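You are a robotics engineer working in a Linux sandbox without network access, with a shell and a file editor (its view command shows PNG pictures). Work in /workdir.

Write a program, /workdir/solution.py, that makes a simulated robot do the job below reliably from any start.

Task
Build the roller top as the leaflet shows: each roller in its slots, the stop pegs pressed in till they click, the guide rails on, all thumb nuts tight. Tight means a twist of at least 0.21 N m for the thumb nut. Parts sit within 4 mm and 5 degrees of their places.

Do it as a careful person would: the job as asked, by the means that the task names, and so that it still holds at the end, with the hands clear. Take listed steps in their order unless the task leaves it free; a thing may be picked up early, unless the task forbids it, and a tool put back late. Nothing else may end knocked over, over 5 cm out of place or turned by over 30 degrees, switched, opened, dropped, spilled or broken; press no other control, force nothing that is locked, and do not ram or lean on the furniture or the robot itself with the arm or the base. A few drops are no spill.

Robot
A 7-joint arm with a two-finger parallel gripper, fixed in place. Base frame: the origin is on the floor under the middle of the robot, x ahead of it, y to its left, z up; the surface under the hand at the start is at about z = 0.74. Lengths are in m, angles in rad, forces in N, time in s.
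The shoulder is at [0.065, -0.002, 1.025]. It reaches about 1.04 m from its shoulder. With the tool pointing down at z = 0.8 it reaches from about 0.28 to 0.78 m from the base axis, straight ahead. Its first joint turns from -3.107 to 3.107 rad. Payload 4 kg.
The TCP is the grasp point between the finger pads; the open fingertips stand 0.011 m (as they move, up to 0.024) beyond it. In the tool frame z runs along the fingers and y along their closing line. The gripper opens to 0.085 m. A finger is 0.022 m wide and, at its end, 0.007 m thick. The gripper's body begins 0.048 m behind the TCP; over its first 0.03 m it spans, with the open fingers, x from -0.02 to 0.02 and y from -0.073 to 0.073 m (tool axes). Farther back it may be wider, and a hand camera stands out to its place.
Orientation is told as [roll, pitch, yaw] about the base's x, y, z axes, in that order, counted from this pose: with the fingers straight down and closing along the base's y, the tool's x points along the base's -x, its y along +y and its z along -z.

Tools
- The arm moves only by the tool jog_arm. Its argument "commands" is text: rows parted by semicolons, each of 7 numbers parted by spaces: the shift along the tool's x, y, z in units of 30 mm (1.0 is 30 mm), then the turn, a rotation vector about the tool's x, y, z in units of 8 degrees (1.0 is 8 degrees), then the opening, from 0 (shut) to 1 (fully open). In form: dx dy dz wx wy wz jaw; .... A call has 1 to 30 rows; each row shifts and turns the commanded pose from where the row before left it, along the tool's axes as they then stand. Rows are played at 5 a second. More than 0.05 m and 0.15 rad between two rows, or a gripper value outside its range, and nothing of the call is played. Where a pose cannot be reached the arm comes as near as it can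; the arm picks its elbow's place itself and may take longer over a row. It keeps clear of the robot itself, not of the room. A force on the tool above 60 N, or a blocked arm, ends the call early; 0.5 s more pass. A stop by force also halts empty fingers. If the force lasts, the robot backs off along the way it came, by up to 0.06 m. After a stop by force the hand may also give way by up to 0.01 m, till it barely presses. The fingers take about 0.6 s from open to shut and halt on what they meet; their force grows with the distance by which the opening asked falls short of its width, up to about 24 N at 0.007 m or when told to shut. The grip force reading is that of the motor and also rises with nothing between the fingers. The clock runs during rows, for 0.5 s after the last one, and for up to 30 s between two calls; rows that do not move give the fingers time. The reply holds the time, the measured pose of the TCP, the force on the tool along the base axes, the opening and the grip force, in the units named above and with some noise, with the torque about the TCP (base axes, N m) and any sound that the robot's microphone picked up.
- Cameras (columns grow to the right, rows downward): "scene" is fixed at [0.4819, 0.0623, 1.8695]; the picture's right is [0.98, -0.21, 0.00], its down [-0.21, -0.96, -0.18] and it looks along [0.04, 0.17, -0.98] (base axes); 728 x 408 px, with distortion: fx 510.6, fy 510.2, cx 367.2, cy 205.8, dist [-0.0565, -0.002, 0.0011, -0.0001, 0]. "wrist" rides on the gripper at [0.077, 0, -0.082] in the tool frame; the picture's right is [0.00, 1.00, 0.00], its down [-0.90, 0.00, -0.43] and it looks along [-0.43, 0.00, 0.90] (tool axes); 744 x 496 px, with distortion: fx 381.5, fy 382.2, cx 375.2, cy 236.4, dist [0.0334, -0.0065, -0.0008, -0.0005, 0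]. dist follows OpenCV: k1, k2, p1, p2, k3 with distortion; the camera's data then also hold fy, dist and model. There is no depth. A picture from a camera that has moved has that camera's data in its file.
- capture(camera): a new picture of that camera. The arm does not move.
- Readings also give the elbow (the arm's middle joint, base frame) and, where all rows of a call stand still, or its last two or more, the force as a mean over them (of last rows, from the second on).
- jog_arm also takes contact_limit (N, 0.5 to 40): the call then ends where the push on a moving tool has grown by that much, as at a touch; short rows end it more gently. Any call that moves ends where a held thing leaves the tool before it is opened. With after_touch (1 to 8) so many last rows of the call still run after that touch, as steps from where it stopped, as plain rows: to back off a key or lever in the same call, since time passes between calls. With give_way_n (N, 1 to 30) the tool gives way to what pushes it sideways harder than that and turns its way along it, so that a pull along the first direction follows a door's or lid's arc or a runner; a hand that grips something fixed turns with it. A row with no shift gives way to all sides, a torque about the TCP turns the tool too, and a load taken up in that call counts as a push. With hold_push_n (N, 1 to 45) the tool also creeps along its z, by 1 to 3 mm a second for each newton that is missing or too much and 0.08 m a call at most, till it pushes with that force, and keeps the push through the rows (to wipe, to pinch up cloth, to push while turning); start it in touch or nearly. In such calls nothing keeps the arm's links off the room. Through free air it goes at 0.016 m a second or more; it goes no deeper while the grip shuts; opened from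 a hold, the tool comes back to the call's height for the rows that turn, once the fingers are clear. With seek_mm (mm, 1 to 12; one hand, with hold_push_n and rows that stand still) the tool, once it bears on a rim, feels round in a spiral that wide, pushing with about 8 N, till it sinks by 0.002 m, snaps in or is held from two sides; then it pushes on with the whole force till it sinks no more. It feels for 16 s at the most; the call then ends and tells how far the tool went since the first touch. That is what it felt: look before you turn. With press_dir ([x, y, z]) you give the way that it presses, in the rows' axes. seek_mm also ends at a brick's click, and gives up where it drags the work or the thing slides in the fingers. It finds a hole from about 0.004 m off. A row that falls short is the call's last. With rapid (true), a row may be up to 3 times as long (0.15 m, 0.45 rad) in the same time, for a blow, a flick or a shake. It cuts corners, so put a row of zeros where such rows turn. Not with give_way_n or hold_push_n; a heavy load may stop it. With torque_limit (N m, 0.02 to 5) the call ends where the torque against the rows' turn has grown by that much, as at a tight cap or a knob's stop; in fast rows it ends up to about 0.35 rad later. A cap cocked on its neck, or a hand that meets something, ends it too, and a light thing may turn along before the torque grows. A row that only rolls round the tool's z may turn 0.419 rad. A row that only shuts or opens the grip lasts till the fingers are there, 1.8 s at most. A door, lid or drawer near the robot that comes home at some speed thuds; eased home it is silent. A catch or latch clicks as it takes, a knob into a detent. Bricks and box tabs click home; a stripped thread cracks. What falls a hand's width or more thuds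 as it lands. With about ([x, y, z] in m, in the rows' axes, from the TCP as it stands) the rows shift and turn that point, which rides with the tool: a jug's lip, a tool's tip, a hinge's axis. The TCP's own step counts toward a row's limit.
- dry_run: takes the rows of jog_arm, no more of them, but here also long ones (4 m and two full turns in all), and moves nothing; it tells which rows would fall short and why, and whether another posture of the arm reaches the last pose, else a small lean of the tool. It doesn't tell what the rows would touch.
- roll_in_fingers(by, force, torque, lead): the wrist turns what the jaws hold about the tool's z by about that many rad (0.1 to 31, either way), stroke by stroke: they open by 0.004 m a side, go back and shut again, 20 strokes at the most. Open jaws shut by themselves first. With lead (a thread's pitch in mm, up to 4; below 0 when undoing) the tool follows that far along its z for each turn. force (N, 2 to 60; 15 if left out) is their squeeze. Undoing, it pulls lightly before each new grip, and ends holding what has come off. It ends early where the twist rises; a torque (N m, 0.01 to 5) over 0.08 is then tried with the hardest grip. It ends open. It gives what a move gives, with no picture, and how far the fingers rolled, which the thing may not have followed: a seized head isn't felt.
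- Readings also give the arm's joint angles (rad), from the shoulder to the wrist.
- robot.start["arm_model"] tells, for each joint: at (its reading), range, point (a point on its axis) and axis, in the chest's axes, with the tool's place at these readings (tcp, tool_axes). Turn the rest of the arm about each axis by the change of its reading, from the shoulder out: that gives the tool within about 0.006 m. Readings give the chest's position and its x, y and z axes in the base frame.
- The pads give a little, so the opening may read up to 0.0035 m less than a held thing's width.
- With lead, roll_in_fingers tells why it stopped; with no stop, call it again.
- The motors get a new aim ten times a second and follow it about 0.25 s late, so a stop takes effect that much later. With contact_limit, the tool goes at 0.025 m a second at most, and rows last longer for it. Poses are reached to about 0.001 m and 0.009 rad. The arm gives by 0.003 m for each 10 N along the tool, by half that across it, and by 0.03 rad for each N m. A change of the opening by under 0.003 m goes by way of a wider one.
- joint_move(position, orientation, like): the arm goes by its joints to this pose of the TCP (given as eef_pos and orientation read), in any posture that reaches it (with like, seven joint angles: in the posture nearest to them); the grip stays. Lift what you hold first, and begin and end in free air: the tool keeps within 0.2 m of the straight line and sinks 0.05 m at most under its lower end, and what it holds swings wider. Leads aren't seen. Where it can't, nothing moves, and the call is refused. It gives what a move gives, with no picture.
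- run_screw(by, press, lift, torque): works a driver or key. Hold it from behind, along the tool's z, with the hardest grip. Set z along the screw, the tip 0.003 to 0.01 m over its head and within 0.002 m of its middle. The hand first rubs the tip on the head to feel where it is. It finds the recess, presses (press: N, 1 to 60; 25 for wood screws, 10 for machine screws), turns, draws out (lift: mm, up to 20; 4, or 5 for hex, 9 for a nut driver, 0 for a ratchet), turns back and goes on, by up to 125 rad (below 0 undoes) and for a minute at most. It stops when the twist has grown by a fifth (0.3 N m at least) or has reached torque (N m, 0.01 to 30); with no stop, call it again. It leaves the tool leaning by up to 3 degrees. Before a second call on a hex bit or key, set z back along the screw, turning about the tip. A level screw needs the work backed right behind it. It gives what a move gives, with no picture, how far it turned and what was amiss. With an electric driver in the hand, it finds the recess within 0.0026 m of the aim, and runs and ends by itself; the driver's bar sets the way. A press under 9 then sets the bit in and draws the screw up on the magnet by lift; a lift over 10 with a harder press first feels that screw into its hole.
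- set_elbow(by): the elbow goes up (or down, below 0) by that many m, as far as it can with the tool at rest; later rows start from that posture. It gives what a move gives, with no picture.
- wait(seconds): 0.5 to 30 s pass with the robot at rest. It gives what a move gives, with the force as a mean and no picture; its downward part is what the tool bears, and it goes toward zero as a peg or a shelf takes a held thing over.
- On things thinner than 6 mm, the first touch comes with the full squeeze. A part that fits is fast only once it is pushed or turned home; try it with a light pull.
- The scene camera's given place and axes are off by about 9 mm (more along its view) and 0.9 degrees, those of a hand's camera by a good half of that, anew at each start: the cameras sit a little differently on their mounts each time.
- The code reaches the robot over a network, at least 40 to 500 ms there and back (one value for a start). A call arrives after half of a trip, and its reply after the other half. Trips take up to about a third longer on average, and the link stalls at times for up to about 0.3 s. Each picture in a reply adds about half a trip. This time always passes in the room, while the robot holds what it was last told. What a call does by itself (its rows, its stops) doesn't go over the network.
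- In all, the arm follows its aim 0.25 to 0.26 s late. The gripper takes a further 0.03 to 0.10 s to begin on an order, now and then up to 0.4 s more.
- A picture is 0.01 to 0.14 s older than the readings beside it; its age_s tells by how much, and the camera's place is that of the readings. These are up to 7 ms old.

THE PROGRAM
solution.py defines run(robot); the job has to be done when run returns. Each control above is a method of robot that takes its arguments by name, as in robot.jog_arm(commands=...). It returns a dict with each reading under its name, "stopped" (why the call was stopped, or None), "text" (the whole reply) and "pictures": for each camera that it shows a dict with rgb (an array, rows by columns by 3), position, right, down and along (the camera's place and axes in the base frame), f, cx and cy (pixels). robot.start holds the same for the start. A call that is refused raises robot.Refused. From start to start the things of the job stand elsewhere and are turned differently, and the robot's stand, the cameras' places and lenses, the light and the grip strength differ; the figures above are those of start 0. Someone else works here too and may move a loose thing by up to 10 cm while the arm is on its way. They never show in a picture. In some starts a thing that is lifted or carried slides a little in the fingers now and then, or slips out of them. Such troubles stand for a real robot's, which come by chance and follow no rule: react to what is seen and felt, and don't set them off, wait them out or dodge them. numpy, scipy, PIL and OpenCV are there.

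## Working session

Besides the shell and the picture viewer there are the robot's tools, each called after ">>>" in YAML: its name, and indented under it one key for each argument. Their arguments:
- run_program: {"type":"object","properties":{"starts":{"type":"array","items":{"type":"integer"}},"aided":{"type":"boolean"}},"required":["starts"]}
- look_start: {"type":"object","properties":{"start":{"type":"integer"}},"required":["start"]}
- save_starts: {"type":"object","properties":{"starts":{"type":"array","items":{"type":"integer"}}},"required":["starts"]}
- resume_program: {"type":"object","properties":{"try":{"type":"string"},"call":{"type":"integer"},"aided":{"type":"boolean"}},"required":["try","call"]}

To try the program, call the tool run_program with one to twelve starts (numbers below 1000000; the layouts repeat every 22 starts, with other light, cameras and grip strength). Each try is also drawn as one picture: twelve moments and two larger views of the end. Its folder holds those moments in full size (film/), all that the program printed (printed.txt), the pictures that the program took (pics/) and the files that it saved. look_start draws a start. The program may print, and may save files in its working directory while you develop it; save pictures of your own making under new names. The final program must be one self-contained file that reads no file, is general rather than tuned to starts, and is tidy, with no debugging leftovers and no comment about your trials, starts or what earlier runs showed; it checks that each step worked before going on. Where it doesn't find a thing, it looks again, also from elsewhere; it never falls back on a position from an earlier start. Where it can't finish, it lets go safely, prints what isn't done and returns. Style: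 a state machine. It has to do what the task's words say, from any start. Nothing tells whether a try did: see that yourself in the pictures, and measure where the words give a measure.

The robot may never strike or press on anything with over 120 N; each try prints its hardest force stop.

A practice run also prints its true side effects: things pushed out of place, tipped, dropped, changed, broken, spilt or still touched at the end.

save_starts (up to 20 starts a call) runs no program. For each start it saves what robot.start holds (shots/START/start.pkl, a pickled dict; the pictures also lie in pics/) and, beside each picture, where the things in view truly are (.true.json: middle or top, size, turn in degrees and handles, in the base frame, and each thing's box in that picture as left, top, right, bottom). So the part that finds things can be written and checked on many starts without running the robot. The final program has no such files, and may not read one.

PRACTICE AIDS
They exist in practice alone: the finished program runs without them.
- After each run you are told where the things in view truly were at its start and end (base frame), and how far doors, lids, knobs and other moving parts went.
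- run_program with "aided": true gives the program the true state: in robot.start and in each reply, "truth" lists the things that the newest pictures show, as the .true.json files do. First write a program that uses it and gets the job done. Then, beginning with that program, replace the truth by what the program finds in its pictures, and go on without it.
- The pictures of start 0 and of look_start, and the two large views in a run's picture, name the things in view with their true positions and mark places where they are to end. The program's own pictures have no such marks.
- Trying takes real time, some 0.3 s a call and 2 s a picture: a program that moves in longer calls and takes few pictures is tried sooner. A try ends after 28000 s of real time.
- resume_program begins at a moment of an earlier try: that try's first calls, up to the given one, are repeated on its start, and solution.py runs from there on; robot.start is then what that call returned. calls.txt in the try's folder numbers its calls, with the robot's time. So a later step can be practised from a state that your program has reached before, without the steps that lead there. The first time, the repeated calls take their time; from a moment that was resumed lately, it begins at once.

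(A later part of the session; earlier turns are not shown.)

```bash
cd /workdir && cat dev/p3_arm.py dev/p4_plan.py
```

```text
# --------------------------------------------------------------------------------------- arm

ROW_SHIFT, ROW_TURN, ROWS_PER_CALL = 0.03, np.radians(8), 30
UPRIGHT = np.diag([-1.0, 1.0, -1.0])
CAMERA_IN_TOOL = pose((0.077, 0, -0.082), turn(Y * -CAMERA_LEAN) @ turn(Z * np.pi / 2))


class Trouble(Exception):
    """A step did not go as it should."""


def azimuth_of(point):
    return np.arctan2(point[1] - SHOULDER[1], point[0] - SHOULDER[0])


def radius_of(point):
    return np.linalg.norm(point[:2] - SHOULDER[:2])


def around(azimuth, radius, height):
    return SHOULDER * (1, 1, 0) + (radius * np.cos(azimuth), radius * np.sin(azimuth), height)


def between(a, b):
    """The shift and the turn that lead from one pose to another, in base axes."""
    return np.r_[b[:3, 3] - a[:3, 3], turn_of(b[:3, :3] @ a[:3, :3].T)]


def posture(tool):
    """With the elbow up: the wrist's distance from the shoulder, the upper arm's lean, the wrist's bend
    in the arm's plane, and the tool's lean out of that plane."""
    wrist = tool[:3, 3] - WRIST_BACK * tool[:3, 2] - SHOULDER
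    stretch = np.linalg.norm(wrist)
    slope = np.arccos(wrist[2] / stretch)
    upper, fore = (np.arccos(np.clip((a * a + stretch ** 2 - b * b) / (2 * a * stretch), -1, 1))
                   for a, b in ((UPPER_ARM, FOREARM), (FOREARM, UPPER_ARM)))
    outward, aside, up = tool[:3, 2] @ turn(Z * np.arctan2(wrist[1], wrist[0]))
    return stretch, slope - upper, np.pi - slope - fore - np.arctan2(outward, -up), abs(aside)


def within_reach(tool):
    """The pose, shifted in or out as far as the arm needs to reach it at ease."""
    outward = 0.003 * turn(Z * azimuth_of(tool[:3, 3])) @ X
    for _ in range(100):
        stretch, lean, *_ = posture(tool)
        if stretch > REACH:
            tool = shifted(tool, -outward)
        elif stretch < NEAREST or lean < 0.28:
            tool = shifted(tool, outward)
        else:
            break
    return tool


def polar(tool):
    """Azimuth, radius, height, twist (0 with the camera outward), pitch and roll."""
    azimuth = azimuth_of(tool[:3, 3])
    heading, roll, pitch = Rotation.from_matrix(tool[:3, :3] @ FLIP).as_euler("ZXY")
    return np.array([azimuth, radius_of(tool[:3, 3]), tool[2, 3], wrap(heading - azimuth), -pitch, roll])


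def from_polar(q):
    return pose(around(*q[:3]), tool_axes(q[0] + q[3], q[4], q[5]))


def viewpoint(target, distance, heading, pitch=CAMERA_LEAN):
    """The tool pose at which the camera looks at the target from that far."""
    axes = tool_axes(heading, pitch) @ CAMERA_IN_TOOL[:3, :3]
    return within_reach(pose(target - distance * axes[:, 2], axes) @ inverse(CAMERA_IN_TOOL))


class Arm:
    """Moves the tool. aim is where it has been told to be, tool is where it is."""

    def __init__(self, robot):
        self.robot, self.reply = robot, robot.start
        self.aim, self.jaw = self.tool, self.opening
        self.keep_off, self.heard = [], ""
        self.burden = np.zeros((0, 3))      # points of what the hand holds, in the tool frame

    @property
    def tool(self):
        axes = Rotation.from_euler("xyz", self.reply["orientation"]).as_matrix() @ UPRIGHT
        return pose(self.reply["eef_pos"], axes)

    @property
    def opening(self):
        return self.reply["opening"]

    @property
    def stopped(self):
        return self.reply["stopped"]

    @property
    def force(self):
        return np.array(self.reply.get("mean force", self.reply["ft_force"]))

    def play(self, rows, **limits):
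        """Plays rows of (pose, opening). Tells whether all of them were played."""
        for first in range(0, len(rows), ROWS_PER_CALL):
            lines = []
            for target, self.jaw in rows[first:first + ROWS_PER_CALL]:
                step, self.aim = inverse(self.aim) @ target, target
                numbers = (*step[:3, 3] / ROW_SHIFT, *turn_of(step[:3, :3]) / ROW_TURN,
                           np.clip(self.jaw / FULL_OPENING, 0, 1))
                lines.append(" ".join(f"{n:.5f}" for n in numbers))
            self.reply = self.robot.jog_arm(commands=";".join(lines), **limits)
            self.heard += str(self.reply.get("heard", ""))
            trace(self, limits)  #D
            if self.stopped or "hold_push_n" in limits:
                self.aim = self.tool
            if self.stopped:
                return False
        return True

    def rows_along(self, waypoints, jaw, step, start=None):
        rows, start = [], self.aim if start is None else start
        for goal in waypoints:
            change = between(start, goal)
            count = int(max(np.linalg.norm(change[:3]) / step, np.linalg.norm(change[3:]) / 0.14)) + 1
            rows += [(nudged(start, change * (k + 1) / count, np.eye(3)), jaw) for k in range(count)]
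            start = goal
        return rows

    def move(self, *waypoints, jaw=None, step=0.035, rest=1):
        """Goes through free air, straight from each pose to the next."""
        self.run(self.rows_along(waypoints, self.jaw if jaw is None else jaw, step), rest)

    def run(self, rows, rest):
        if not self.play(rows + rows[-1:] * rest):
            raise Trouble(f"the arm was stopped: {self.stopped}")
        miss = between(self.aim, self.tool)
        distance = np.linalg.norm(miss[:3])
        self.aim = nudged(self.aim, (0.25 if distance < 0.0016 else 0.8) * miss, np.eye(3))
        if distance > 0.012:
            log(self.reply['text'])  #D
            raise Trouble("the arm did not get there")

    def travel(self, goal, height, jaw=None, rest=3):
        """Rises to the height, swings round the base, never with a steep tool, and comes down on the goal."""
        self.raise_elbow()
        start, end = polar(self.aim), polar(goal)
        joint = self.reply["joint angles"][6]
        start[3] = joint + wrap(start[3] - joint)
        start[2], end[2] = max(start[2], height), max(end[2], height)
        knots = [start] + [q * (1, 1, 1, 1, 0, 0) for q in (start, end) if np.hypot(*q[4:]) > STEEP] + [end]
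        route = []
        for a, b in zip(knots, knots[1:]):
            change = np.abs(b - a)
            count = int(max(np.hypot(change[0] * max(a[1], b[1]), np.hypot(*change[1:3])) / 0.033,
                            (change[0] + np.linalg.norm(change[3:])) / 0.13)) + 2
            route += [self.cleared(from_polar(q)) for q in np.linspace(a, b, count)]
        rise = self.rows_along(route[:1], self.jaw, 0.02)
        self.run(rise + self.rows_along(route[1:] + [goal], self.jaw if jaw is None else jaw, 0.035, route[0]), rest)

    def cleared(self, tool):
        """The pose, raised till the burden hangs clear, and drawn in from what stands tall."""
        tool = within_reach(shifted(tool, Z * (CARRY_Z - carry(tool, self.burden)[:, 2].min(initial=CARRY_Z))))
        inward = -0.005 * turn(Z * azimuth_of(tool[:3, 3])) @ X
        points = np.vstack([hand_points(0.05), self.burden])
        for _ in range(30):
            if all(solid.distance(carry(tool, points)).min() > 0.015 for solid in self.keep_off):
                break
            tool = shifted(tool, inward)
        return tool

    def raise_elbow(self):
        """Brings the arm back to its plain posture, with the elbow up, if it has strayed from it."""
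        joints, wrist = self.reply["joint angles"], carry(self.tool, -WRIST_BACK * Z)
        if joints[1] < 0 or abs(joints[2]) > 1.4 or abs(joints[4]) > 1.9:
            if self.aim[2, 3] < 0.97:
                eased = self.aim @ pose(axes=turn(Z * 0.2 * joints[6]))
                self.move(within_reach(shifted(eased, Z * (0.97 - self.aim[2, 3]))))
            azimuth = float(azimuth_of(wrist))
            self.reply = self.robot.joint_move(position=around(azimuth, 0.42, 1.03).tolist(),
                                               orientation=[0.0, 0.0, wrap(azimuth - np.pi)],
                                               like=[azimuth, 0.35, 0.0, 1.57, 0.0, 1.22, 0.0])
            self.aim = self.tool
            log('unfolded', joints, self.reply['joint angles'], self.reply['text'])  #D
        elif abs((self.reply["elbow"] - SHOULDER) @ unit(np.cross(Z, wrist - SHOULDER))) > 0.1:
            log('elbow', self.reply['elbow'], self.reply['joint angles'])  #D
            self.reply = self.robot.set_elbow(by=0.2)
            self.aim = self.tool
            log('   ->', self.reply['elbow'], self.reply['joint angles'])  #D

    def come_to_rest(self):
        """Aims at where the tool is, and rolls the last joint off its end stop if it has got there."""
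        self.aim, joint = self.tool, self.reply["joint angles"][6]
        if abs(joint) > 2.95:
            self.play(self.rolling(0.2 * np.sign(joint), self.jaw, 0.1))
            self.aim = self.tool

    def settle(self, *waypoints, step=0.02):
        """Like move, but corrects what the arm falls short by, as long as it touches nothing."""
        self.move(*waypoints, step=step)
        for _ in range(3):
            miss = between(self.tool, waypoints[-1])
            if np.linalg.norm(self.force) > 8:
                raise Trouble("the hand has met something")
            if np.linalg.norm(miss[:2]) < 0.0011 and abs(miss[2]) < 0.0016:
                break
            self.move(waypoints[-1])

    def feel(self, by, limit, step=0.005):
        """Goes on by that much, or till a touch. Tells whether there was a touch."""
        return not self.play(self.rows_along([shifted(self.aim, by)], self.jaw, step), contact_limit=limit)

    def lift(self, by, limit):
        """Draws what is held straight up. Tells whether it has come free."""
        blocked = self.feel(Z * by, limit)
        return not blocked and np.linalg.norm(self.force) < 5 and np.linalg.norm(self.reply["wrist_torque"]) < 0.6

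    def bear_down(self, poses, force, **more):
        """Goes through the poses, all the while pushing down with that force."""
        down = (self.aim[:3, :3].T @ -Z).round(4).tolist()
        self.play([(p, self.jaw) for p in poses], hold_push_n=force, press_dir=down, **more)

    def grip(self, opening, rest=0):
        self.play([(self.aim, opening)] * (1 + rest))

    def rolling(self, by, jaw, step):
        """The rows that turn the tool about its own axis."""
        count = int(abs(by) / step) + 1
        return [(self.aim @ pose(axes=turn(Z * by * (k + 1) / count)), jaw) for k in range(count)]


# ---------------------------------------------------------------------------------- planning

RAIL_GRIP_OFFSET = 0.056    # brings a hole of the held rail into the picture
RAIL_TIPPING = 1.05         # a rail that is let go at this roll comes down on its next face
HEADINGS = np.linspace(0, 2 * np.pi, 24, endpoint=False)


@dataclass(eq=False)
class Seat:
    name: str
    kind: Kind
    local: np.ndarray           # where its part belongs, on the frame
    toll: float = 0.0           # what a plan pays for choosing it
    filled: bool = False
    fast: bool = False
    checked: bool = False
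    screwed: float = 0.0        # how far its nut has been turned

    def holds(self, local):
        """Tells whether a part at that pose on the frame is in this seat. A nut may be anywhere on its thread."""
        off = inverse(self.local) @ local
        axis = off[:3, 0] - X * np.sign(off[0, 0]) if self.kind.long else off[:3, 2] - Z
        return np.linalg.norm(off[:2, 3]) < 0.004 and off[2, 3] < (NUT.home if self.kind is NUT else 0.004) and \
            np.linalg.norm(axis) < (0.004 / self.kind.half[0] if self.kind.long else 0.3)


def make_seats():
    seats = [Seat(f"slot {k + 1}", BRAKE if k in BRAKE_SLOTS else PLAIN,
                  pose((x, 0, SLOT_FLOOR + ROLLER_PIN_R), turn(Z * np.pi / 2))) for k, x in enumerate(SLOT_X)]
    for side, s in (("left", 1), ("right", -1)):
        seats.append(Seat(f"the {side} hole", PEG, pose((HOLE_X, s * HOLE_Y, PEG_SEAT_Z))))
        seats.append(Seat(f"the {side} wall", RAIL, pose((0, s * STUD_Y, WALL_TOP + RAIL_R))))
        seats += [Seat(f"the {end} {side} stud", NUT, pose((x, s * STUD_Y, WALL_TOP + 2 * RAIL_R + NUT_HALF)))
                  for end, x in (("front", STUD_X), ("rear", -STUD_X))]
    return seats


def rests(part, frame, solids):
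    """Free places on the table, as seats, where a part lies a quarter turn nearer its proper way up, or as it did."""
    kind, spots = part.kind, []
    yaws = np.pi / 2 + HEADINGS[:12 if kind.long else 1:2]
    for offset, radius, yaw in itertools.product(np.linspace(-1.3, 1.3, 27), (0.42, 0.48, 0.54, 0.6), yaws):
        azimuth = azimuth_of(frame[:3, 3]) + offset
        spot = pose(around(azimuth, radius, TABLE_Z), turn(Z * (azimuth + yaw)))
        footprint = carry(spot, np.linspace(-X, X, 15) * kind.half[0])
        room = min(solid.distance(footprint).min() for solid in solids)
        spots.append((ramp(room, 0.1, 0.03) + 10 * ramp(room, 0.03, 0) + 0.3 * apart(spot, part.place), spot))
    chosen, seats = [], []
    for toll, spot in sorted(spots, key=lambda spot: spot[0]):
        if len(chosen) == 5 or any(apart(spot, other) < 0.08 for other in chosen):
            continue
        chosen.append(spot)
        for turns, sign in itertools.product(range(1 + (part.quarters > 0)), (-1, 1)):
            axes = turn(sign * (X * RAIL_TIPPING * turns if kind.long else Y * np.pi / 2 * (part.quarters - turns)))
            local = inverse(frame) @ spot @ pose(Z * (np.abs(axes[2]) @ kind.half + 0.003), axes)
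            seats.append(Seat("the table", kind, local, toll + 5 * (turns == 0 and part.quarters > 0)))
    return seats


def strain(tool):
    """How awkward it is for the arm to work at this pose and a little above it."""
    stretch, lean, bend, aside = posture(tool)
    tilt = np.arccos(np.clip(-tool[2, 2], -1, 1))
    if tilt > MOST_TILT or stretch < NEAREST:
        return np.inf
    highest, twist = posture(shifted(tool, 0.035 * Z))[0], abs(polar(tool)[3])
    bend += 0.8 * aside
    if max(stretch, highest) > REACH or twist > MOST_TWIST - 0.8 * aside * (tilt > STEEP) or bend < -0.3:
        return np.inf
    return 0.05 * twist + 0.6 * ramp(twist, 2.1, MOST_TWIST) + ramp(bend, 0.45, 0.0) + 5 * ramp(bend, 0.0, -0.3) + \
        ramp(lean, 0.35, 0.1) + 0.2 * ramp(highest, REACH - 0.015, REACH) + 2 * ramp(tilt, STEEP, MOST_TILT)


def crowding(tool, opening, solids):
    """How near the hand comes to things and to the table. The fingertips count twice."""
    local = hand_points(round(opening, 3))
    points, tips = carry(tool, local), local[:, 2] > TIP - 0.006
    if points[:, 2].min() < TABLE_Z + 0.0005:
        return np.inf
    gaps = np.array([solid.distance(points) for solid in solids] + [np.ones(len(points))])
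    gaps = np.r_[gaps.min(1), gaps[:, tips].min(1), points[local[:, 2] < -0.04, 2].min() - TABLE_Z - 0.005]
    return (ramp(gaps, 0.010, 0.0) ** 2 + 600 * np.maximum(0.001 - gaps, 0)).sum()


def droop(axes, opening):
    """How far the lowest corner of a fingertip hangs under the middle between the tips."""
    return PAD_HALF * abs(axes[2, 0]) + (opening / 2 + 0.0075) * abs(axes[2, 1])


def lowered(point, axes, floor):
    """The pose with the tool's axis through the point and the middle between the fingertips at floor."""
    return pose(point + ((floor - point[2]) / axes[2, 2] - TIP) * axes[:, 2], axes)


def grasps(part):
    """Yields the ways to take hold of a part: (cost, pose of the tool, opening on the way down)."""
    kind, level, low = part.kind, part.level, part.kind.low
    middle = carry(inverse(level) @ part.place, Z * {PEG: 0.011, NUT: 0.0015}.get(kind, 0))
    sides, rolls, offsets, rooms = (0, np.pi), [0], {0: 0}, (0.018, 0.010, 0.006)[:2 + part.stray]
    lifts, per_pitch = (0, 0.004)[:1 + part.stray], 3
    if kind in ROLLERS:
        pitches, rolls, per_pitch = (-0.2, 0, 0.15, 0.3, 0.45, 0.6, 0.75), np.linspace(-0.24, 0.24, 7), 1.5
        offsets = {0: 0, -0.018: 0.4, -0.034: 1.2, **({0.025: 1.0} if part.stray else {})}
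    elif kind is RAIL and part.quarters:
        pitches, offsets, lifts, low = [0], {0: 0, -0.035: 0.5, 0.035: 0.5, -0.07: 1.5, 0.07: 1.5}, [0], -0.004
    elif kind is RAIL:
        pitches, rooms, lifts = (0, 0.1, 0.2, 0.3), (0.018, 0.010, 0.006), (0, 0.004)
        offsets = {RAIL_GRIP_OFFSET: 0, 0.07: 0.8, 0.03: 0.8, 0: 1.0, **({0.1: 2.5} if part.stray else {})}
    elif part.quarters:
        pitches, per_pitch, sides = np.linspace(-0.75, 1.05, 13), 0, sides if part.quarters == 1 else HEADINGS[::2]
        offsets, lifts = {0: 0, -0.005: 0.3, 0.005: 0.3, -0.01: 0.6, 0.01: 0.6}, (0, 0.003)
        low = kind.half[0 if part.quarters == 1 else 2] - 0.0015
    else:
        pitches, sides = (-0.2, 0, 0.1, 0.2, 0.3, 0.4, 0.5, 0.6), HEADINGS
    for side, pitch, roll in itertools.product(sides, pitches, rolls):
        axes, ahead = tool_axes(side, pitch, roll), turn(Z * side) @ X
        for along, room, lift in itertools.product(offsets, rooms, lifts):
            opening = kind.width + room
            tool = lowered(middle + along * ahead, axes, lift - low + droop(axes, opening))
            across, _, deep = carry(inverse(tool), middle)
            if kind.long or (abs(across) < PAD_HALF - 0.003 and deep < TIP - 0.002 * (part.quarters > 0) + 0.003):
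                cost = per_pitch * abs(pitch) + 14 * abs(roll) + offsets[along] + 40 * (0.018 - room) + 200 * lift
                yield cost + 2 * ramp(deep, TIP - 0.006, TIP) * (part.quarters > 0), level @ tool, opening


def in_hand(tool, part):
    """The part's pose in the tool frame, once the closing pads have squared it up."""
    held = inverse(tool) @ part.place
    if part.kind.long:
        x = unit(held[:3, 0] * (1, 0, 1))
        x *= np.sign(x[0])
    else:
        x = np.cross(-Y, unit(held[:3, 2] * (1, 0, 1)))
    return pose(held[:3, 3] * (1, 0, 1), np.c_[x, -Y, np.cross(x, -Y)])


def placings(kind, held, target, solids):
    """The poses of the tool that bring the held part onto the target, as (cost, pose)."""
    found = []
    for angle in (0, np.pi) if kind.long or abs(target[2, 2]) < 0.5 else HEADINGS:
        tool = turned(target, Z * angle, target[:3, 3]) @ inverse(held)
        cost = strain(shifted(tool, Z * max(kind.entry - 0.02, 0)))
        if cost < np.inf:
            found.append((cost + 0.3 * crowding(tool, kind.width + 0.003, solids), tool))
    return found


def nearest_placing(kind, options, tool):
    """The best of the placings, given that the part has to be swung there from the tool's pose."""
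    twist = polar(tool)[3]
    weight = 0.5 if kind is RAIL else 0.1
    return min(((cost + weight * abs(polar(goal)[3] - twist), goal) for cost, goal in options),
               key=lambda option: option[0], default=(np.inf, None))


@dataclass
class Job:
    """One part on its way to one seat."""
    part: Part
    seat: Seat
    grasp: np.ndarray = None    # the tool's pose as it takes the part
    opening: float = 0.0
    held: np.ndarray = None     # the part's pose in the tool frame
    goal: np.ndarray = None     # the tool's pose with the part in the seat
    cost: float = 0.0
    misses: int = 0
    lifted: bool = False

    def aim_at(self, target):
        """Sets the goal so that the part, as it is held, comes onto the target."""
        angle = yaw_of(inverse(target) @ self.goal @ self.held)
        if self.part.kind.long:
            angle = np.pi * round(angle / np.pi)
        self.goal = target @ pose(axes=turn(Z * angle)) @ inverse(self.held)


def plan(part, seats, frame, near_part, near_seat, shunned):
    """The best grasp of a part and seat for it, far seats first, or None if the arm can reach none."""
    ways = sorted(((cost + strain(tool), tool, opening) for cost, tool, opening in grasps(part)), key=lambda w: w[0])
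    best, known = None, {}
    for cost, tool, opening in ways:
        bound = best.cost if best else 20.0
        if cost >= bound:
            break
        cost += crowding(tool, opening, near_part)
        cost += 3 * sum(np.linalg.norm(between(tool, other) * (1, 1, 1, 0.05, 0.05, 0.05)) < 0.012 for other in shunned)
        held = in_hand(tool, part)
        for seat in seats:
            if cost + seat.toll >= bound:
                continue
            key = (seat, (np.round(held * 500) + 0.0).tobytes())
            if key not in known:
                known[key] = placings(part.kind, held, frame @ seat.local, near_seat)
            more, goal = nearest_placing(part.kind, known[key], tool)
            more += seat.toll + FARTHEST - radius_of(carry(frame, seat.local[:3, 3]))
            if cost + more < bound:
                best = Job(part, seat, tool, opening, held, goal, cost + more)
                bound = best.cost
    return best
```

```bash
cd /workdir && sed -n 1,300p dev/p5_job.py
```

```text
# ------------------------------------------------------------------------- the state machine

CLEAR_Z = TABLE_Z + 0.20
MOST_TROUBLES, MOST_MISSES = 14, 4      # in a row; with one part in the hand
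PEG_PUSH, LIFT_PULL = 30, 8
TIGHT = 0.27                    # N m, with a margin over the 0.21 that is asked
STROKE, STROKES = 2.2, 13
STUD_TURNS = 37                 # rad from a nut's first thread to the rail

# Overviews: azimuth from the frame, radius looked at, pitch of the tool, opening.
OVERVIEWS = ((0.7, 0.57, 0.38, 0.085), (0, 0.70, 0.6, 0.085), (0, 0.55, 0.35, 0.085), (-0.7, 0.57, 0.38, 0.085))
FURTHER_OVERVIEWS = ((-1.1, 0.42, 0.1, 0), (-0.35, 0.72, 0.65, 0), (-0.3, 0.38, 0.05, 0), (0.3, 0.38, 0.05, 0),
                     (0.35, 0.72, 0.65, 0), (1.1, 0.42, 0.1, 0), (1.0, 0.72, 0.65, 0), (-1.0, 0.72, 0.65, 0))
# Close views for the calibration: x on the frame, heading from its azimuth, pitch of the tool.
CLOSE_VIEWS = ((0.1, -1.2, 0.2), (-0.1, 0, 0), (0.1, 1.2, 0.2), (-0.1, 1.2, 0.5))
# Where to aim after a miss, along and across the seat.
RETRIES = 0.0015 * np.array([(0, 0), (0, 0), (1, 1), (-1, -1)])


class State(enum.Enum):
    FIND_FRAME = enum.auto()
    CALIBRATE = enum.auto()
    SURVEY = enum.auto()
    CHOOSE = enum.auto()
    PICK = enum.auto()
    ALIGN = enum.auto()
    PLACE = enum.auto()
    PRESS = enum.auto()
    SCREW = enum.auto()
    TIGHTEN = enum.auto()
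    INSPECT = enum.auto()
    RECOVER = enum.auto()
    SEARCH = enum.auto()
    SET_DOWN = enum.auto()
    FINISH = enum.auto()


def work_azimuth(picture):
    """The direction in which the scene camera sees the yellow rails."""
    view = View(picture, table_tint(picture))
    yellow, grid = from_above([view], "yellow", around(0, 0, TABLE_Z + RAIL_R), 0.8, 0.004)
    points = grid[(yellow > 0) & (np.linalg.norm(grid[..., :2] - SHOULDER[:2], axis=-1) < 0.8)]
    return azimuth_of(np.median(points, axis=0)) if len(points) > 40 else None


class Builder:
    """Each state is a method that does one step, checks it and returns the next state."""

    def __init__(self, robot):
        self.robot, self.arm = robot, Arm(robot)
        self.mount = inverse(self.arm.tool) @ camera_pose(robot.start["pictures"]["wrist"])
        self.calibrated, self.troubles, self.most_done = False, 0, 0
        self.tint = self.frame = self.job = None
        self.wood = self.things = None          # maps of what else lies on the table
        self.lead = None                        # where a part may have got to
        self.seats, self.parts, self.leaflet = make_seats(), [], []
        self.doubted, self.shunned = [], []     # places that held no part; grasps that failed

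    def run(self):
        state = State.FIND_FRAME
        while state is not State.FINISH:
            log('==', state.name, self.job and (self.job.part.kind.name, self.job.seat.name))  #D
            try:
                state = getattr(self, state.name.lower())()
            except (Trouble, self.robot.Refused) as trouble:
                print(f"{state.name}: {trouble}")
                log('TROUBLE', trouble)  #D
                self.troubles += 1
                state = State.RECOVER if self.troubles <= MOST_TROUBLES + 3 else State.FINISH
        self.finish()

    # What is known

    def target(self, seat):
        return self.frame @ seat.local

    def fixtures(self, but=None):
        """The frame, what is built into it and the leaflet, as solids."""
        parts = [seat.kind.solid(self.target(seat)) for seat in self.seats if seat.filled and seat is not but]
        return frame_solids(self.frame) + parts + self.leaflet

    def accounted_for(self, kind):
        """The parts of a kind that are known to be in their seats or waiting, as solids."""
        return [kind.solid(self.target(seat)) for seat in self.seats if seat.filled and seat.kind is kind] + \
            [part.solid for part in self.parts if part.kind is kind]

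    def built(self):
        return [(seat.kind, seat.local) for seat in self.seats if seat.fast]

    def load(self):
        return [self.job.part.kind.solid(self.arm.tool @ self.job.held)] if self.holding() else []

    def open_seats(self):
        """The seats of the leaflet's next step that still want their part."""
        waiting = [seat for seat in self.seats if not seat.fast]
        kind = min((seat.kind for seat in waiting), key=BUILD_ORDER.index, default=None)
        return [seat for seat in waiting if seat.kind is kind]

    def holding(self):
        return self.job is not None and self.arm.jaw == 0 and abs(self.arm.opening - self.job.part.kind.width) < 0.005

    def carry_height(self):
        return CARRY_Z + self.job.part.kind.half[2] + self.job.goal[2, 3] - self.target(self.job.seat)[2, 3]

    # Looking

    def look(self):
        reply = self.robot.capture(camera="wrist")
        picture = reply["pictures"]["wrist"]
        view = View(picture, table_tint(picture) if self.tint is None else self.tint,
                    self.arm.tool, self.mount, self.arm.opening, 4 if self.calibrated else 20)
        keep(view, reply, self)  #D
        return view

    def overview(self, azimuth, radius, pitch, opening):
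        self.arm.travel(viewpoint(around(azimuth, radius, TABLE_Z), 0.48, azimuth, pitch), CLEAR_Z, opening)
        return self.look()

    def look_round(self, point, distance):
        """Three close views of a point, from different sides."""
        views, pitch = [], 0.1 if distance > 0.25 else -0.1
        sides = (-1.4, 0, 1.4) if polar(self.arm.tool)[3] < 0 else (1.4, 0, -1.4)
        for heading in sides:
            goal = viewpoint(point, distance, azimuth_of(point) + heading,
                             0.65 if heading == 0 and radius_of(point) > 0.68 else pitch)
            self.arm.travel(self.arm.cleared(goal), CARRY_Z + 0.05, FULL_OPENING)
            views.append(self.look())
        return views

    def follow_frame(self, views):
        """Measures the frame anew near where it was. Tells whether it is still there."""
        frame = track_frame(views, self.frame, self.load(), self.built())
        self.frame = self.frame if frame is None else frame
        return frame is not None

    def frame_lost(self):
        print("The roller frame is not where it was.")
        self.troubles += 1
        return State.FIND_FRAME if self.troubles <= MOST_TROUBLES else State.RECOVER

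    def follow_part(self, first):
        """Measures the part that is to be picked anew, near where it was, and moves the grasp along."""
        view, part = self.look(), self.job.part
        play = (0.012, 0.008, 0.004, 0, 0, 0.06) if part.kind.long else \
            (0.008, 0.008, 0.001, 0, 0, 0.15 * (part.quarters == 1))
        result = fit([view], part.kind, part.place, play, axes=part.level[:3, :3])
        if part.kind is RAIL and first and not part.quarters:
            slid = slide_to_holes([view], result.place)
            result = Fit(part.place) if slid is None else fit([view], RAIL, slid, (0.004, 0.002, 0.002, 0, 0, 0.01))
        log('part', result.support, result.found, between(part.place, result.place) * 1e3, near(part.kind, result.place))  #D
        if result.support < 0.35 or result.found < 20:
            raise Trouble(f"the {part.kind.name} is not where it was")
        self.job.grasp = result.place @ inverse(part.place) @ self.job.grasp
        part.place = result.place

    def follow_held(self, view):
        """Measures how the part sits in the hand, in case it has slid."""
        job, kind, axes = self.job, self.job.part.kind, view.tool[:3, :3]
        narrow = (0.003, 0.001, 0.001, 0.01, 0.02, 0.015)
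        wide = (0.008, 0.002, 0.006, 0.02, 0.05, 0.03) if kind is NUT else (0.015, 0.002, 0.010, 0.02, 0.2, 0.03)
        guess = view.tool @ job.held
        holed = slide_to_holes([view], guess, 0.03) if kind is RAIL else None
        kept = fit([view], kind, guess, narrow, axes=axes, search=False)
        slid = fit([view], kind, guess if holed is None else holed, wide, axes=axes)
        best = slid if slid.found > 1.1 * kept.found + 4 else kept
        for f in (kept, slid):  #D
            log('held', f is best, f.support, f.found, between(job.held, inverse(view.tool) @ f.place) * 1e3, near(kind, f.place))  #D
        if best.found < 15:
            raise Trouble(f"the {kind.name} is not seen in the hand")
        job.held = inverse(view.tool) @ best.place

    # The states

    def find_frame(self):
        if self.frame is not None:
            guess = azimuth_of(self.frame[:3, 3])
        else:
            guess = work_azimuth(self.robot.start["pictures"]["scene"]) or azimuth_of(self.arm.tool[:3, 3])
        for offset in (0, 0.35, -0.35, -0.8, 0.8, 1.3, -1.3):
            view = self.overview(guess + offset, 0.57, 0.38, self.arm.jaw if self.holding() else FULL_OPENING)
            frame = find_frame([view], around(guess + offset, 0.57, TABLE_Z), 0.45, self.load(), self.built())
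            if frame is not None:
                self.frame = frame
                if self.calibrated:
                    return State.ALIGN if self.holding() else State.SURVEY
                self.tint = plate_tint(view, frame)
                return State.CALIBRATE
        raise Trouble("the roller frame is not to be seen")

    def calibrate(self):
        views, places = [], []
        azimuth = azimuth_of(self.frame[:3, 3])
        for x, heading, pitch in CLOSE_VIEWS:
            goal = viewpoint(carry(self.frame, (x, 0, 0.02)), 0.19, azimuth + heading, pitch)
            self.arm.travel(goal, TABLE_Z + 0.13, FULL_OPENING)
            view = self.look()
            first = places[-1] if places else self.frame
            guesses = [first, self.frame] + [shifted(first, by) for by in corners(-np.full(3, 0.01), np.full(3, 0.01))]
            for guess in guesses:
                result = fit([view], FRAME, guess, (0.014, 0.014, 0.01, 0.015, 0.015, 0.03))
                log('cal', result.support, result.found)  #D
                if result.support > 0.62:
                    views.append(view)
                    places.append(result.place)
                    break
        if len(views) < 3:
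            raise Trouble("the roller frame is not where it was")
        mount, frame = calibrate(views, places, self.mount)
        check = fit(views, FRAME, frame, np.zeros(6), search=False)
        log('calibrated', check.support, between(self.mount, mount) * 1e3, frame[:3, 3], yaw_of(frame))  #D
        if check.support < 0.6:
            raise Trouble("the pictures of the roller frame do not agree")
        self.mount, self.frame, self.calibrated = mount, on_table(frame), True
        return State.SURVEY

    def survey(self):
        azimuth = azimuth_of(self.frame[:3, 3])
        order = OVERVIEWS if azimuth_of(self.arm.tool[:3, 3]) > azimuth else OVERVIEWS[::-1]
        views = [self.overview(azimuth + offset, *rest) for offset, *rest in order]
        if not self.follow_frame(views):
            return self.frame_lost()
        self.leaflet = self.leaflet or find_leaflet(views, self.frame)
        self.arm.keep_off = self.leaflet or behind(self.frame)
        wanted = {kind: sum(seat.kind is kind and not seat.filled for seat in self.seats) for kind in BUILD_ORDER}
        found = {kind: [] for kind in BUILD_ORDER}

        def unsure(kind):
            return sum(part.merit > SURE for part in found[kind]) < wanted[kind]

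        for offset, *rest in FURTHER_OVERVIEWS + ((None,),):
            for kind in BUILD_ORDER:
                if unsure(kind):
                    found[kind] = find_parts(views, kind, wanted[kind], self.frame, self.fixtures(), self.doubted)
            log('found', [len(found[kind]) for kind in BUILD_ORDER], list(wanted.values()), len(self.leaflet))  #D
            if offset is None or not any(map(unsure, BUILD_ORDER)):
                break
            views.append(self.overview(azimuth + offset, *rest))
        self.parts, centre = sum(found.values(), []), self.frame[:3, 3]
        self.wood, self.things = Clutter(views, centre, "wood", 0), Clutter(views, centre, "thing", -0.15, self.parts)
        for kind in {seat.kind for seat in self.open_seats() if len(found[seat.kind]) < wanted[seat.kind]}:
            known = self.accounted_for(kind) + [NUT.solid(place) for place in self.doubted]
            stray = find_stray(views, kind, centre, 0.66, self.fixtures(), known)
            if stray is not None:
                self.lead = stray.place
                return State.SEARCH
        return State.CHOOSE

    def search(self):
        """Looks closely for a part that went astray. It may turn out to be in its seat."""
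        seats, lead, self.lead = self.open_seats(), self.lead, None
        kind = seats[0].kind
        for distance, radius in ((0.3, 0.17), (0.26 if kind.long else 0.2, 0.03)):
            views = self.look_round(np.r_[lead[:2, 3], np.clip(lead[2, 3], TABLE_Z + 0.02, TABLE_Z + 0.05)], distance)
            self.follow_frame(views)
            part = find_stray(views, kind, lead[:3, 3], radius, self.fixtures(), self.accounted_for(kind))
            if part is None:
                self.doubted.append(lead)
                raise Trouble(f"no {kind.name} is found there")
            log('stray', part.place[:3, 3], part.quarters, part.place[2, 2], near(kind, part.place))  #D
            if kind.long and apart(part.place, lead) < 0.06:
                break
            lead = part.place
        for seat in seats:
            if not part.quarters and seat.holds(inverse(self.frame) @ part.place):
                self.job, seat.filled, seat.checked = Job(part, seat), True, kind is not NUT or seat.screwed > 0
                if kind is not NUT:
                    return self.seat_done()
                self.arm.travel(self.over_nut(0) @ pose(-0.04 * Z), CARRY_Z + 0.035, NUT.width + 0.014)
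                return State.SCREW
        self.parts.append(part)
        return State.CHOOSE

    def job_for(self, part, seats):
        """A job that takes the part to a seat, or else to a rest from which that is easier; or None."""
        fixed, others = self.fixtures(), [other.solid for other in self.parts if other is not part]
        beside = [solid for solid in fixed + others if solid.distance(part.place[:3, 3]) < 0.25]
        beside += [self.wood] * (part.kind not in ROLLERS)
        job = None if part.quarters else plan(part, seats, self.frame, beside, fixed, self.shunned)
        if job is None and part.stray:
            solids = fixed + others + [self.things]
            job = plan(part, rests(part, self.frame, solids), self.frame, beside, solids, self.shunned)
        return job

    def choose(self):
        seats = self.open_seats()
        if not seats:
            return State.FINISH
        kind = seats[0].kind
        parts = [part for part in self.parts if part.kind is kind]
        if len(parts) < len(seats):
            raise Trouble(f"a {kind.name} is missing")
        if kind is RAIL:    # a rail that is built on next to the waiting one would be in the hand's way
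            seats = [max(seats, key=lambda seat: sum(apart(self.target(seat), part.place) for part in parts))]
        jobs = []
        for part in sorted(parts, key=lambda part: (not part.stray, -radius_of(part.place[:3, 3]))):
            jobs.append(self.job_for(part, seats))
            if jobs[-1] and part.stray and over_frame(self.frame, part.place, 0.02):
                jobs = jobs[-1:]
```

```bash
cd /workdir && sed -n 300,570p dev/p5_job.py
```

```text
                jobs = jobs[-1:]
                break
            if jobs[-1] and kind is not RAIL and jobs[-1].cost < 7:
                break
        self.job = min(filter(None, jobs), key=lambda job: job.cost, default=None)
        if self.job is None:
            self.doubted += [part.place for part in parts]
            raise Trouble(f"no {kind.name} is found within reach")
        log('job', kind.name, self.job.seat.name, self.job.cost, polar(self.job.grasp), self.job.opening, polar(self.job.goal), self.job.held[:3, 3])  #D
        return State.PICK

    def pick(self):
        arm, job, kind = self.arm, self.job, self.job.part.kind
        self.parts.remove(job.part)
        to_hole = max(RAIL_GRIP_OFFSET + job.held[0, 3], 0) * (kind is RAIL and not job.part.quarters)
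        arm.travel(job.grasp @ pose((to_hole, 0, -0.08)), CARRY_Z + 0.035, job.opening)
        self.follow_part(first=True)
        arm.move(job.grasp @ pose(-0.032 * Z), step=0.02, rest=2)
        self.follow_part(first=False)
        hover = job.grasp @ pose(-0.032 * Z)
        if np.linalg.norm(between(arm.aim, hover) * (1, 1, 1, 0.1, 0.1, 0.1)) > 0.0005:
            arm.settle(hover)
        if arm.feel(job.grasp[:3, 3] - arm.aim[:3, 3], 6) and (inverse(job.grasp) @ arm.tool)[2, 3] < -0.002:
            self.shunned.append(job.grasp)
            raise Trouble(f"the fingers met something on their way to the {kind.name}")
        job.held = in_hand(arm.tool, job.part)
        arm.grip(0)
        if not self.holding():
            self.shunned.append(job.grasp)
            raise Trouble(f"the fingers did not close on the {kind.name}")
        job.lifted = True
        arm.burden = carry(job.held, skin(-np.array(kind.half), kind.half, 0.03))
        if not (arm.lift(0.035, LIFT_PULL) and self.holding()):
            raise Trouble(f"the {kind.name} did not come up with the hand")
        return State.ALIGN if job.seat in self.seats else State.SET_DOWN

    def align(self):
        arm, job, kind = self.arm, self.job, self.job.part.kind
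        job.aim_at(self.target(job.seat))
        aside = 0 if kind.long else -0.04 * unit(job.goal[:3, 0] * (1, 1, 0))
        if kind is RAIL:
            aside = 0.5 * (self.frame - self.target(job.seat))[:3, 3] * (1, 1, 0)
        height = self.carry_height()
        arm.travel(within_reach(shifted(job.goal, aside + Z * (height - job.goal[2, 3]))), height)
        view = self.look()
        self.follow_held(view)
        if not self.follow_frame([view]):
            return self.frame_lost()
        job.aim_at(self.target(job.seat))
        return State.PLACE

    def gap(self):
        """How high the held part is over its seat, where the fingers hold it."""
        held = self.job.held
        gripped = X * (-held[:3, 3] @ held[:3, 0]) * self.job.part.kind.long
        return carry(self.arm.tool @ held, gripped)[2] - self.target(self.job.seat)[2, 3]

    def place(self):
        arm, job, kind = self.arm, self.job, self.job.part.kind
        goal = shifted(job.goal, self.target(job.seat)[:3, :2] @ RETRIES[job.misses])
        arm.move(within_reach(shifted(goal, Z * (self.carry_height() - goal[2, 3]))), step=0.02, rest=0)
        if arm.feel(goal[:3, 3] + Z * (kind.entry + 0.013) - arm.aim[:3, 3], 8):
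            raise Trouble(f"something is in the way over {job.seat.name}")
        arm.settle(shifted(goal, Z * (kind.entry + 0.004)))
        touched = arm.feel(-Z * (kind.entry + 0.012), 3.5, 0.003)
        log('gap', touched, self.gap() * 1e3)  #D
        if not (touched and self.work_home()):
            raise Trouble(f"the {kind.name} did not go into {job.seat.name}")
        if kind is PEG:
            return State.PRESS
        self.let_go()
        job.seat.filled, job.seat.screwed = True, 0.0
        return State.SCREW if kind is NUT else self.seat_done()

    def is_home(self):
        """Tells whether the held part is down in its seat. A nut shows it by not giving way sideways."""
        arm, job, kind = self.arm, self.job, self.job.part.kind
        aside = (inverse(self.target(job.seat)) @ arm.tool @ job.held)[1, 3]
        if not self.holding() or self.gap() > kind.home or abs(aside) > 0.008:
            return False
        if kind is not NUT:
            return True
        start = arm.tool
        arm.move(shifted(start, 0.001 * Z), rest=0)
        arm.feel(0.0045 * start[:3, 1], 5, 0.002)
        on_stud = apart(start, arm.tool) < 0.0022
        log('on stud', on_stud, between(start, arm.tool) * 1e3)  #D
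        arm.move(start, rest=0)
        return on_stud

    def work_home(self):
        """Works a part that bears on a rim down: by a nudge, in a spiral, and a rail also by swinging it."""
        arm, kind = self.arm, self.job.part.kind
        for _ in range(3 if kind.long else 1):
            if self.is_home():
                return True
            before = self.gap()
            if kind.long and before < 0.02:
                arm.feel(-Z * (before + 0.008), 6, 0.002)
                log('pushed', self.gap() * 1e3)  #D
            if not kind.long or (kind is RAIL and self.gap() > 0.008):
                arm.bear_down([arm.aim] * 2, 5, seek_mm=3)
                log('sought', self.gap() * 1e3, arm.stopped, arm.reply.get('the tool went since the first touch'))  #D
            if kind is RAIL and not self.is_home():
                holes = carry(arm.tool @ self.job.held, [STUD_X * X, -STUD_X * X])
                near = min(holes, key=lambda hole: np.linalg.norm(hole - arm.tool[:3, 3]))
                swing = 0.02 * np.sin(np.linspace(0, 2 * np.pi, 13))
                arm.bear_down([turned(arm.aim, angle * Z, near) for angle in swing], 6)
                log('swung', self.gap() * 1e3)  #D
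            if self.gap() > before - 0.0015:
                break
        return self.is_home()

    def let_go(self):
        kind = self.job.part.kind
        self.arm.grip(kind.width + (0.005 if kind in ROLLERS else 0.014))
        self.arm.burden = self.arm.burden[:0]
        if kind is not NUT:
            self.back_off()

    def back_off(self):
        self.arm.move(self.arm.aim @ pose(-0.035 * Z), step=0.012, rest=0)

    def seat_done(self):
        kind = self.job.seat.kind
        self.job.seat.filled = self.job.seat.fast = True
        self.job = None
        done = sum(seat.fast for seat in self.seats)
        if done > self.most_done:
            self.most_done, self.troubles = done, 0
        return State.CHOOSE if any(seat.kind is kind for seat in self.open_seats()) else State.INSPECT

    def press(self):
        arm = self.arm
        arm.heard = ""
        arm.feel(-Z * (self.gap() + 0.014), PEG_PUSH, 0.001)
        log('pressed', arm.heard, self.gap() * 1e3)  #D
        arm.move(arm.tool)
        if "snap" not in arm.heard:
            raise Trouble("the stop peg did not click")
        self.let_go()
        return self.seat_done()

    def over_nut(self, twist):
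        """The hand round the nut, as upright as the arm can reach, and rolled about its own axis."""
        stud = self.target(self.job.seat)[:3, 3]
        for lean in np.arange(0, 0.26, 0.02):
            floor = stud[2] - NUT_HALF + 0.002 + 0.029 * np.sin(lean)
            tool = lowered(stud + 0.004 * Z, tool_axes(azimuth_of(stud), lean), floor)
            if posture(tool)[0] < REACH:
                break
        return tool @ pose(axes=turn(Z * -twist))

    def regrip(self, twist, jaw):
        """Opens, rolls back to that twist and shuts on the nut again."""
        arm, wide = self.arm, NUT.width + 0.010
        rows = [(arm.aim, wide)] * 2 + arm.rolling(polar(arm.tool)[3] - twist, wide, 0.41)
        arm.run(rows + [(rows[-1][0], wide), (rows[-1][0], jaw)], 0)
        arm.aim = rows[-1][0]
        if abs(arm.opening - NUT.width) > 0.003:
            raise Trouble("the thumb nut is not on its stud")

    def screw(self):
        arm, seat = self.arm, self.job.seat
        arm.settle(self.over_nut(polar(arm.tool)[3]))
        for _ in range(STROKES):
            self.regrip(STROKE, NUT.width - 0.004)
            step = 0.41 if seat.screwed < STUD_TURNS - 6 else 0.2
            free = arm.play(arm.rolling(2 * STROKE, arm.jaw, step), torque_limit=0.1)
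            seat.screwed += STROKE - polar(arm.tool)[3]
            log('stroke', seat.screwed, free)  #D
            if not free and seat.screwed > STUD_TURNS - 8:
                return State.TIGHTEN
        raise Trouble("the thumb nut does not run down its stud")

    def tighten(self):
        """Turns with the full grip till the twist is there, then on till the pads slip on the nut."""
        arm = self.arm
        for _ in range(8):
            self.regrip(0.6, 0)
            if arm.play(arm.rolling(1.2, 0, 0.1), torque_limit=TIGHT):
                continue
            self.regrip(0.6, 0)
            arm.play(arm.rolling(1.2, 0, 0.1), torque_limit=2.5 * TIGHT)
            log('TIGHT', arm.reply['wrist_torque'], arm.reply['grasp_force'], arm.stopped)  #D
            if arm.stopped or arm.reply["wrist_torque"][2] > 0.1:
                arm.grip(NUT.width + 0.010)
                self.back_off()
                return self.seat_done()
        raise Trouble("the thumb nut does not come tight")

    def inspect(self):
        azimuth, views = azimuth_of(self.frame[:3, 3]), []
        for x in sorted((-0.09, 0.09), key=lambda x: apart(self.frame @ pose(x * X), self.arm.tool)):
            self.arm.travel(viewpoint(carry(self.frame, (x, 0, 0.03)), 0.25, azimuth, 0.3), CARRY_Z + 0.05, FULL_OPENING)
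            views.append(self.look())
        if not self.follow_frame(views):
            return self.frame_lost()
        step = max((seat.kind for seat in self.seats if seat.filled), key=BUILD_ORDER.index)
        for seat in self.seats:
            if seat.kind is step and not seat.checked and not self.sits(seat, views):
                seat.filled = seat.fast = False
                self.lead = self.target(seat)
                raise Trouble(f"the {step.name} does not sit in {seat.name}")
        return State.CHOOSE

    def sits(self, seat, views):
        """Tells whether the pictures show the seat's part in its place."""
        kind, target = seat.kind, self.target(seat)
        result = fit(views, kind, target, (0.004, 0.003, 0.002, 0, 0.02, 0.03 * kind.long), self.fixtures(but=seat))
        log('seat', seat.name, result.support, result.found, between(target, result.place) * 1e3)  #D
        return result.support > 0.52 and result.found >= 20 and np.linalg.norm(between(target, result.place)[:3]) < 0.0045

    def recover(self):
        """Frees the hand. A part that is still held is tried again or put back, any other is looked for."""
        arm, job, given_up = self.arm, self.job, self.troubles > MOST_TROUBLES
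        arm.come_to_rest()
        if job is not None:
            self.lead = arm.tool @ job.held if job.lifted else job.part.place
            carried, job.seat.filled = self.holding() and not job.seat.filled, False
            if carried and arm.lift(np.clip(self.carry_height() - arm.aim[2, 3], 0.005, 0.04), LIFT_PULL):
                job.misses += 1
                if job.seat in self.seats and job.misses < MOST_MISSES and not given_up:
                    return State.ALIGN
                job.goal = job.grasp @ in_hand(job.grasp, job.part) @ inverse(job.held)
                return State.SET_DOWN
            arm.grip(max(arm.opening, job.part.kind.width) + 0.008)
            arm.burden, self.job = arm.burden[:0], None
        self.back_off()
        if given_up:
            return State.FINISH
        if self.lead is not None:
            return State.SEARCH
        return State.SURVEY if self.calibrated else State.FIND_FRAME

    def set_down(self):
        """Lays the held part on its rest, or back where it came from."""
        arm, job = self.arm, self.job
        arm.travel(shifted(job.goal, 0.03 * Z), CARRY_Z + 0.035)
        if not arm.feel(-0.042 * Z, 3, 0.003):
            raise Trouble(f"the {job.part.kind.name} found no rest")
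        log('set down', between(job.goal, arm.tool) * 1e3)  #D
        self.lead, self.troubles = arm.tool @ job.held, self.troubles + 1
        room = 0.008
        arm.move(shifted(arm.tool, room / 2 * arm.tool[2, 1] * arm.tool[:3, 1]), jaw=arm.opening + room, rest=2)
        arm.burden, self.job = arm.burden[:0], None
        self.back_off()
        return State.SEARCH if self.troubles <= MOST_TROUBLES else State.FINISH

    def finish(self):
        arm = self.arm
        try:
            if self.holding():
                arm.feel(Z * (TABLE_Z - arm.tool[2, 3]), 3)
                arm.grip(self.job.opening)
            arm.move(within_reach(shifted(arm.aim, Z * max(CLEAR_Z - arm.aim[2, 3], 0))))
        except (Trouble, self.robot.Refused) as trouble:
            print(f"FINISH: {trouble}")
        undone = [f"the {seat.kind.name} for {seat.name}" for seat in self.seats if not seat.fast]
        print("Not done: " + ", ".join(undone) if undone else "The roller top is built.")


def run(robot):
    Builder(robot).run()
```

```bash
cd /workdir && cat dev/ed.py dev/build.py dev/t8.py dev/x_drop.py dev/lg.sh; ls dev
```

```text
def sub(f,a,b):
    f='/workdir/dev/'+{'1':'p1_head','2':'p2_find','3':'p3_arm','4':'p4_plan','5':'p5_job'}.get(f,f)+'.py'
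    s=open(f).read(); assert s.count(a)==1,(f,s.count(a),a); open(f,'w').write(s.replace(a,b))
def cut(f,a,z,b):
    """replace from a up to (not including) z"""
    f='/workdir/dev/'+{'1':'p1_head','2':'p2_find','3':'p3_arm','4':'p4_plan','5':'p5_job'}.get(f,f)+'.py'
    s=open(f).read(); assert s.count(a)==1,(f,s.count(a),a); i=s.index(a); j=s.index(z,i+1) if z else len(s)
    open(f,'w').write(s[:i]+b+s[j:])
import sys,re
src=''.join(open(f'/workdir/dev/{f}.py').read() for f in ('p1_head','p2_find','p3_arm','p4_plan','p5_job'))
if len(sys.argv)>1 and sys.argv[1]=='final':
    src=''.join(l for l in src.splitlines(True) if not l.rstrip().endswith('#D'))
else:
    src+=open('/workdir/dev/dbg.py').read()
    for f in sys.argv[1:]: src+='\n'+open(f).read()
compile(src,'solution.py','exec')
open('/workdir/solution.py','w').write(src)
print(len(src.splitlines()),'lines')
import sys; sys.path.insert(0,'/workdir/dev')
for f in ('p1_head','p2_find','p3_arm','p4_plan'): exec(open(f'/workdir/dev/{f}.py').read())
from truth import things
import time
K={k.name:k for k in BUILD_ORDER}
for s in map(int,sys.argv[1:]):
    T=things(s); f=[t for t in T if 'frame' in t['name']][0]; F=pose((*f['centre'][:2],.74),turn(Z*np.radians(f['yaw'])))
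    parts=[]
    for t in T:
        if t['name'] in K:
            p=Part(K[t['name']],pose(t['centre'],turn(Z*np.radians(t['yaw']+90*('roller' in t['name']))*K[t['name']].long)))
            if all(apart(p.place,q.place)>.01 for q in parts): parts.append(p)
    seats=make_seats(); out=[]; t0=time.time()
    for kind in BUILD_ORDER:
        for p in sorted([p for p in parts if p.kind is kind],key=lambda p:-radius_of(p.place[:3,3])):
            free=[x for x in seats if x.kind is kind and not x.filled]
            if not free: break
            fixed=frame_solids(F)+[x.kind.solid(F@x.local) for x in seats if x.filled]
            j=plan(p,free,F,[q for q in fixed+[q.solid for q in parts if q is not p] if apart(q.place,p.place)<max(q.half)+.2],fixed,[])
            if j is None: out.append(kind.name[:2]+' NONE'); continue
            j.seat.filled=True; parts.remove(p); a=polar(j.grasp); b=polar(j.goal)
            if j.cost>1.3: out.append('%s r%.2f c%.1f t%.1f p%.2f r%.2f o%d>t%.1f %s'%(kind.name[:2],a[1],j.cost,a[3],a[4],a[5],j.opening*1e3,b[3],j.seat.name.replace('the ','')+' h'+str((j.held[:3,3]*1e3).round())))
    print(s,round(time.time()-t0),' | '.join(out))
_align = Builder.align
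_cnt = {}
def _drop_align(self):
    arm, job, kind = self.arm, self.job, self.job.part.kind
    _cnt[kind] = _cnt.get(kind, 0) + 1
    rng = np.random.default_rng(int(abs(arm.tool[0, 3]) * 1e5))
    if not hasattr(self, '_all'): self._all = rng.random() < 0.6
    if not (kind is NUT or (kind in (PEG, RAIL) and self._all)):
        return _align(self)
    play, frac = arm.play, rng.uniform(0.2, 0.95)
    def broken(rows, **limits):
        k = max(int(frac * (len(rows) - 3)), 2)
        play(rows[:k] + [(p, kind.width + 0.006) for p, _ in rows[k:k + 3]])
        arm.play = play
        raise Trouble('injected')
    arm.play = broken
    try:
        _align(self)
    except Trouble:
        pass
    arm.aim = arm.tool
    point = (arm.tool @ job.held)[:3, 3]
    point[2] = TABLE_Z + 0.02
    log('DROPPED', kind.name, frac, point, carry(inverse(self.frame), point))
    arm.burden = arm.burden[:0]
    self.look_round(point)
    truth = self.robot.capture(camera='scene')['truth'] + _T[0]
    log('LANDED', [(np.array(t['centre']), t['yaw'], t.get('tilt')) for t in truth if t['name'] == kind.name])
    self.seats.remove(job.seat)
    self.job = None
    return State.CHOOSE
Builder.align = _drop_align
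def _no_inspect(self): return State.CHOOSE
Builder.inspect = _no_inspect
_survey = Builder.survey
def _once(self):
    if getattr(self, '_surveyed', 0) > 1: return State.FINISH
    self._surveyed = getattr(self, '_surveyed', 0) + 1
    return _survey(self)
Builder.survey = _once
#!/bin/bash
# lg.sh run t0 t1 [all]
awk -v a=$2 -v b=$3 -v all=$4 '$1>=a && $1<=b && (all!="" || $2!=".")' /workdir/runs/$1/log.txt | sed 's/; the commanded pose is now the measured one//; s/  */ /g' | cut -c1-190
ba0.py
build.py
cal44.pkl
cal45.pkl
cal46.pkl
cal47.pkl
cal48.pkl
cal49.pkl
cal50.pkl
cal51.pkl
cal57.pkl
cal60.pkl
cal64.pkl
cal7.pkl
cam0.py
corr7.npy
dbg.py
drops.py
ed.py
fitframe.py
lg.sh
lib0.py
lib1.py
mont.py
moved.py
p1_head.py
p2_find.py
p3_arm.py
p4_plan.py
p5_job.py
p5_old.txt
pp.sh
slides.py
t1.py
t10.py
t11.py
t12.py
t13.py
t14.py
t15.py
t16.py
t17.py
t2.py
t3.py
t4.py
t5.py
t6.py
t7.py
t8.py
t9.py
tl.py
tm.py
truth.py
tv.py
undef.py
v
x7.npy
x_collect.py
x_drop.py
x_probe.py
```

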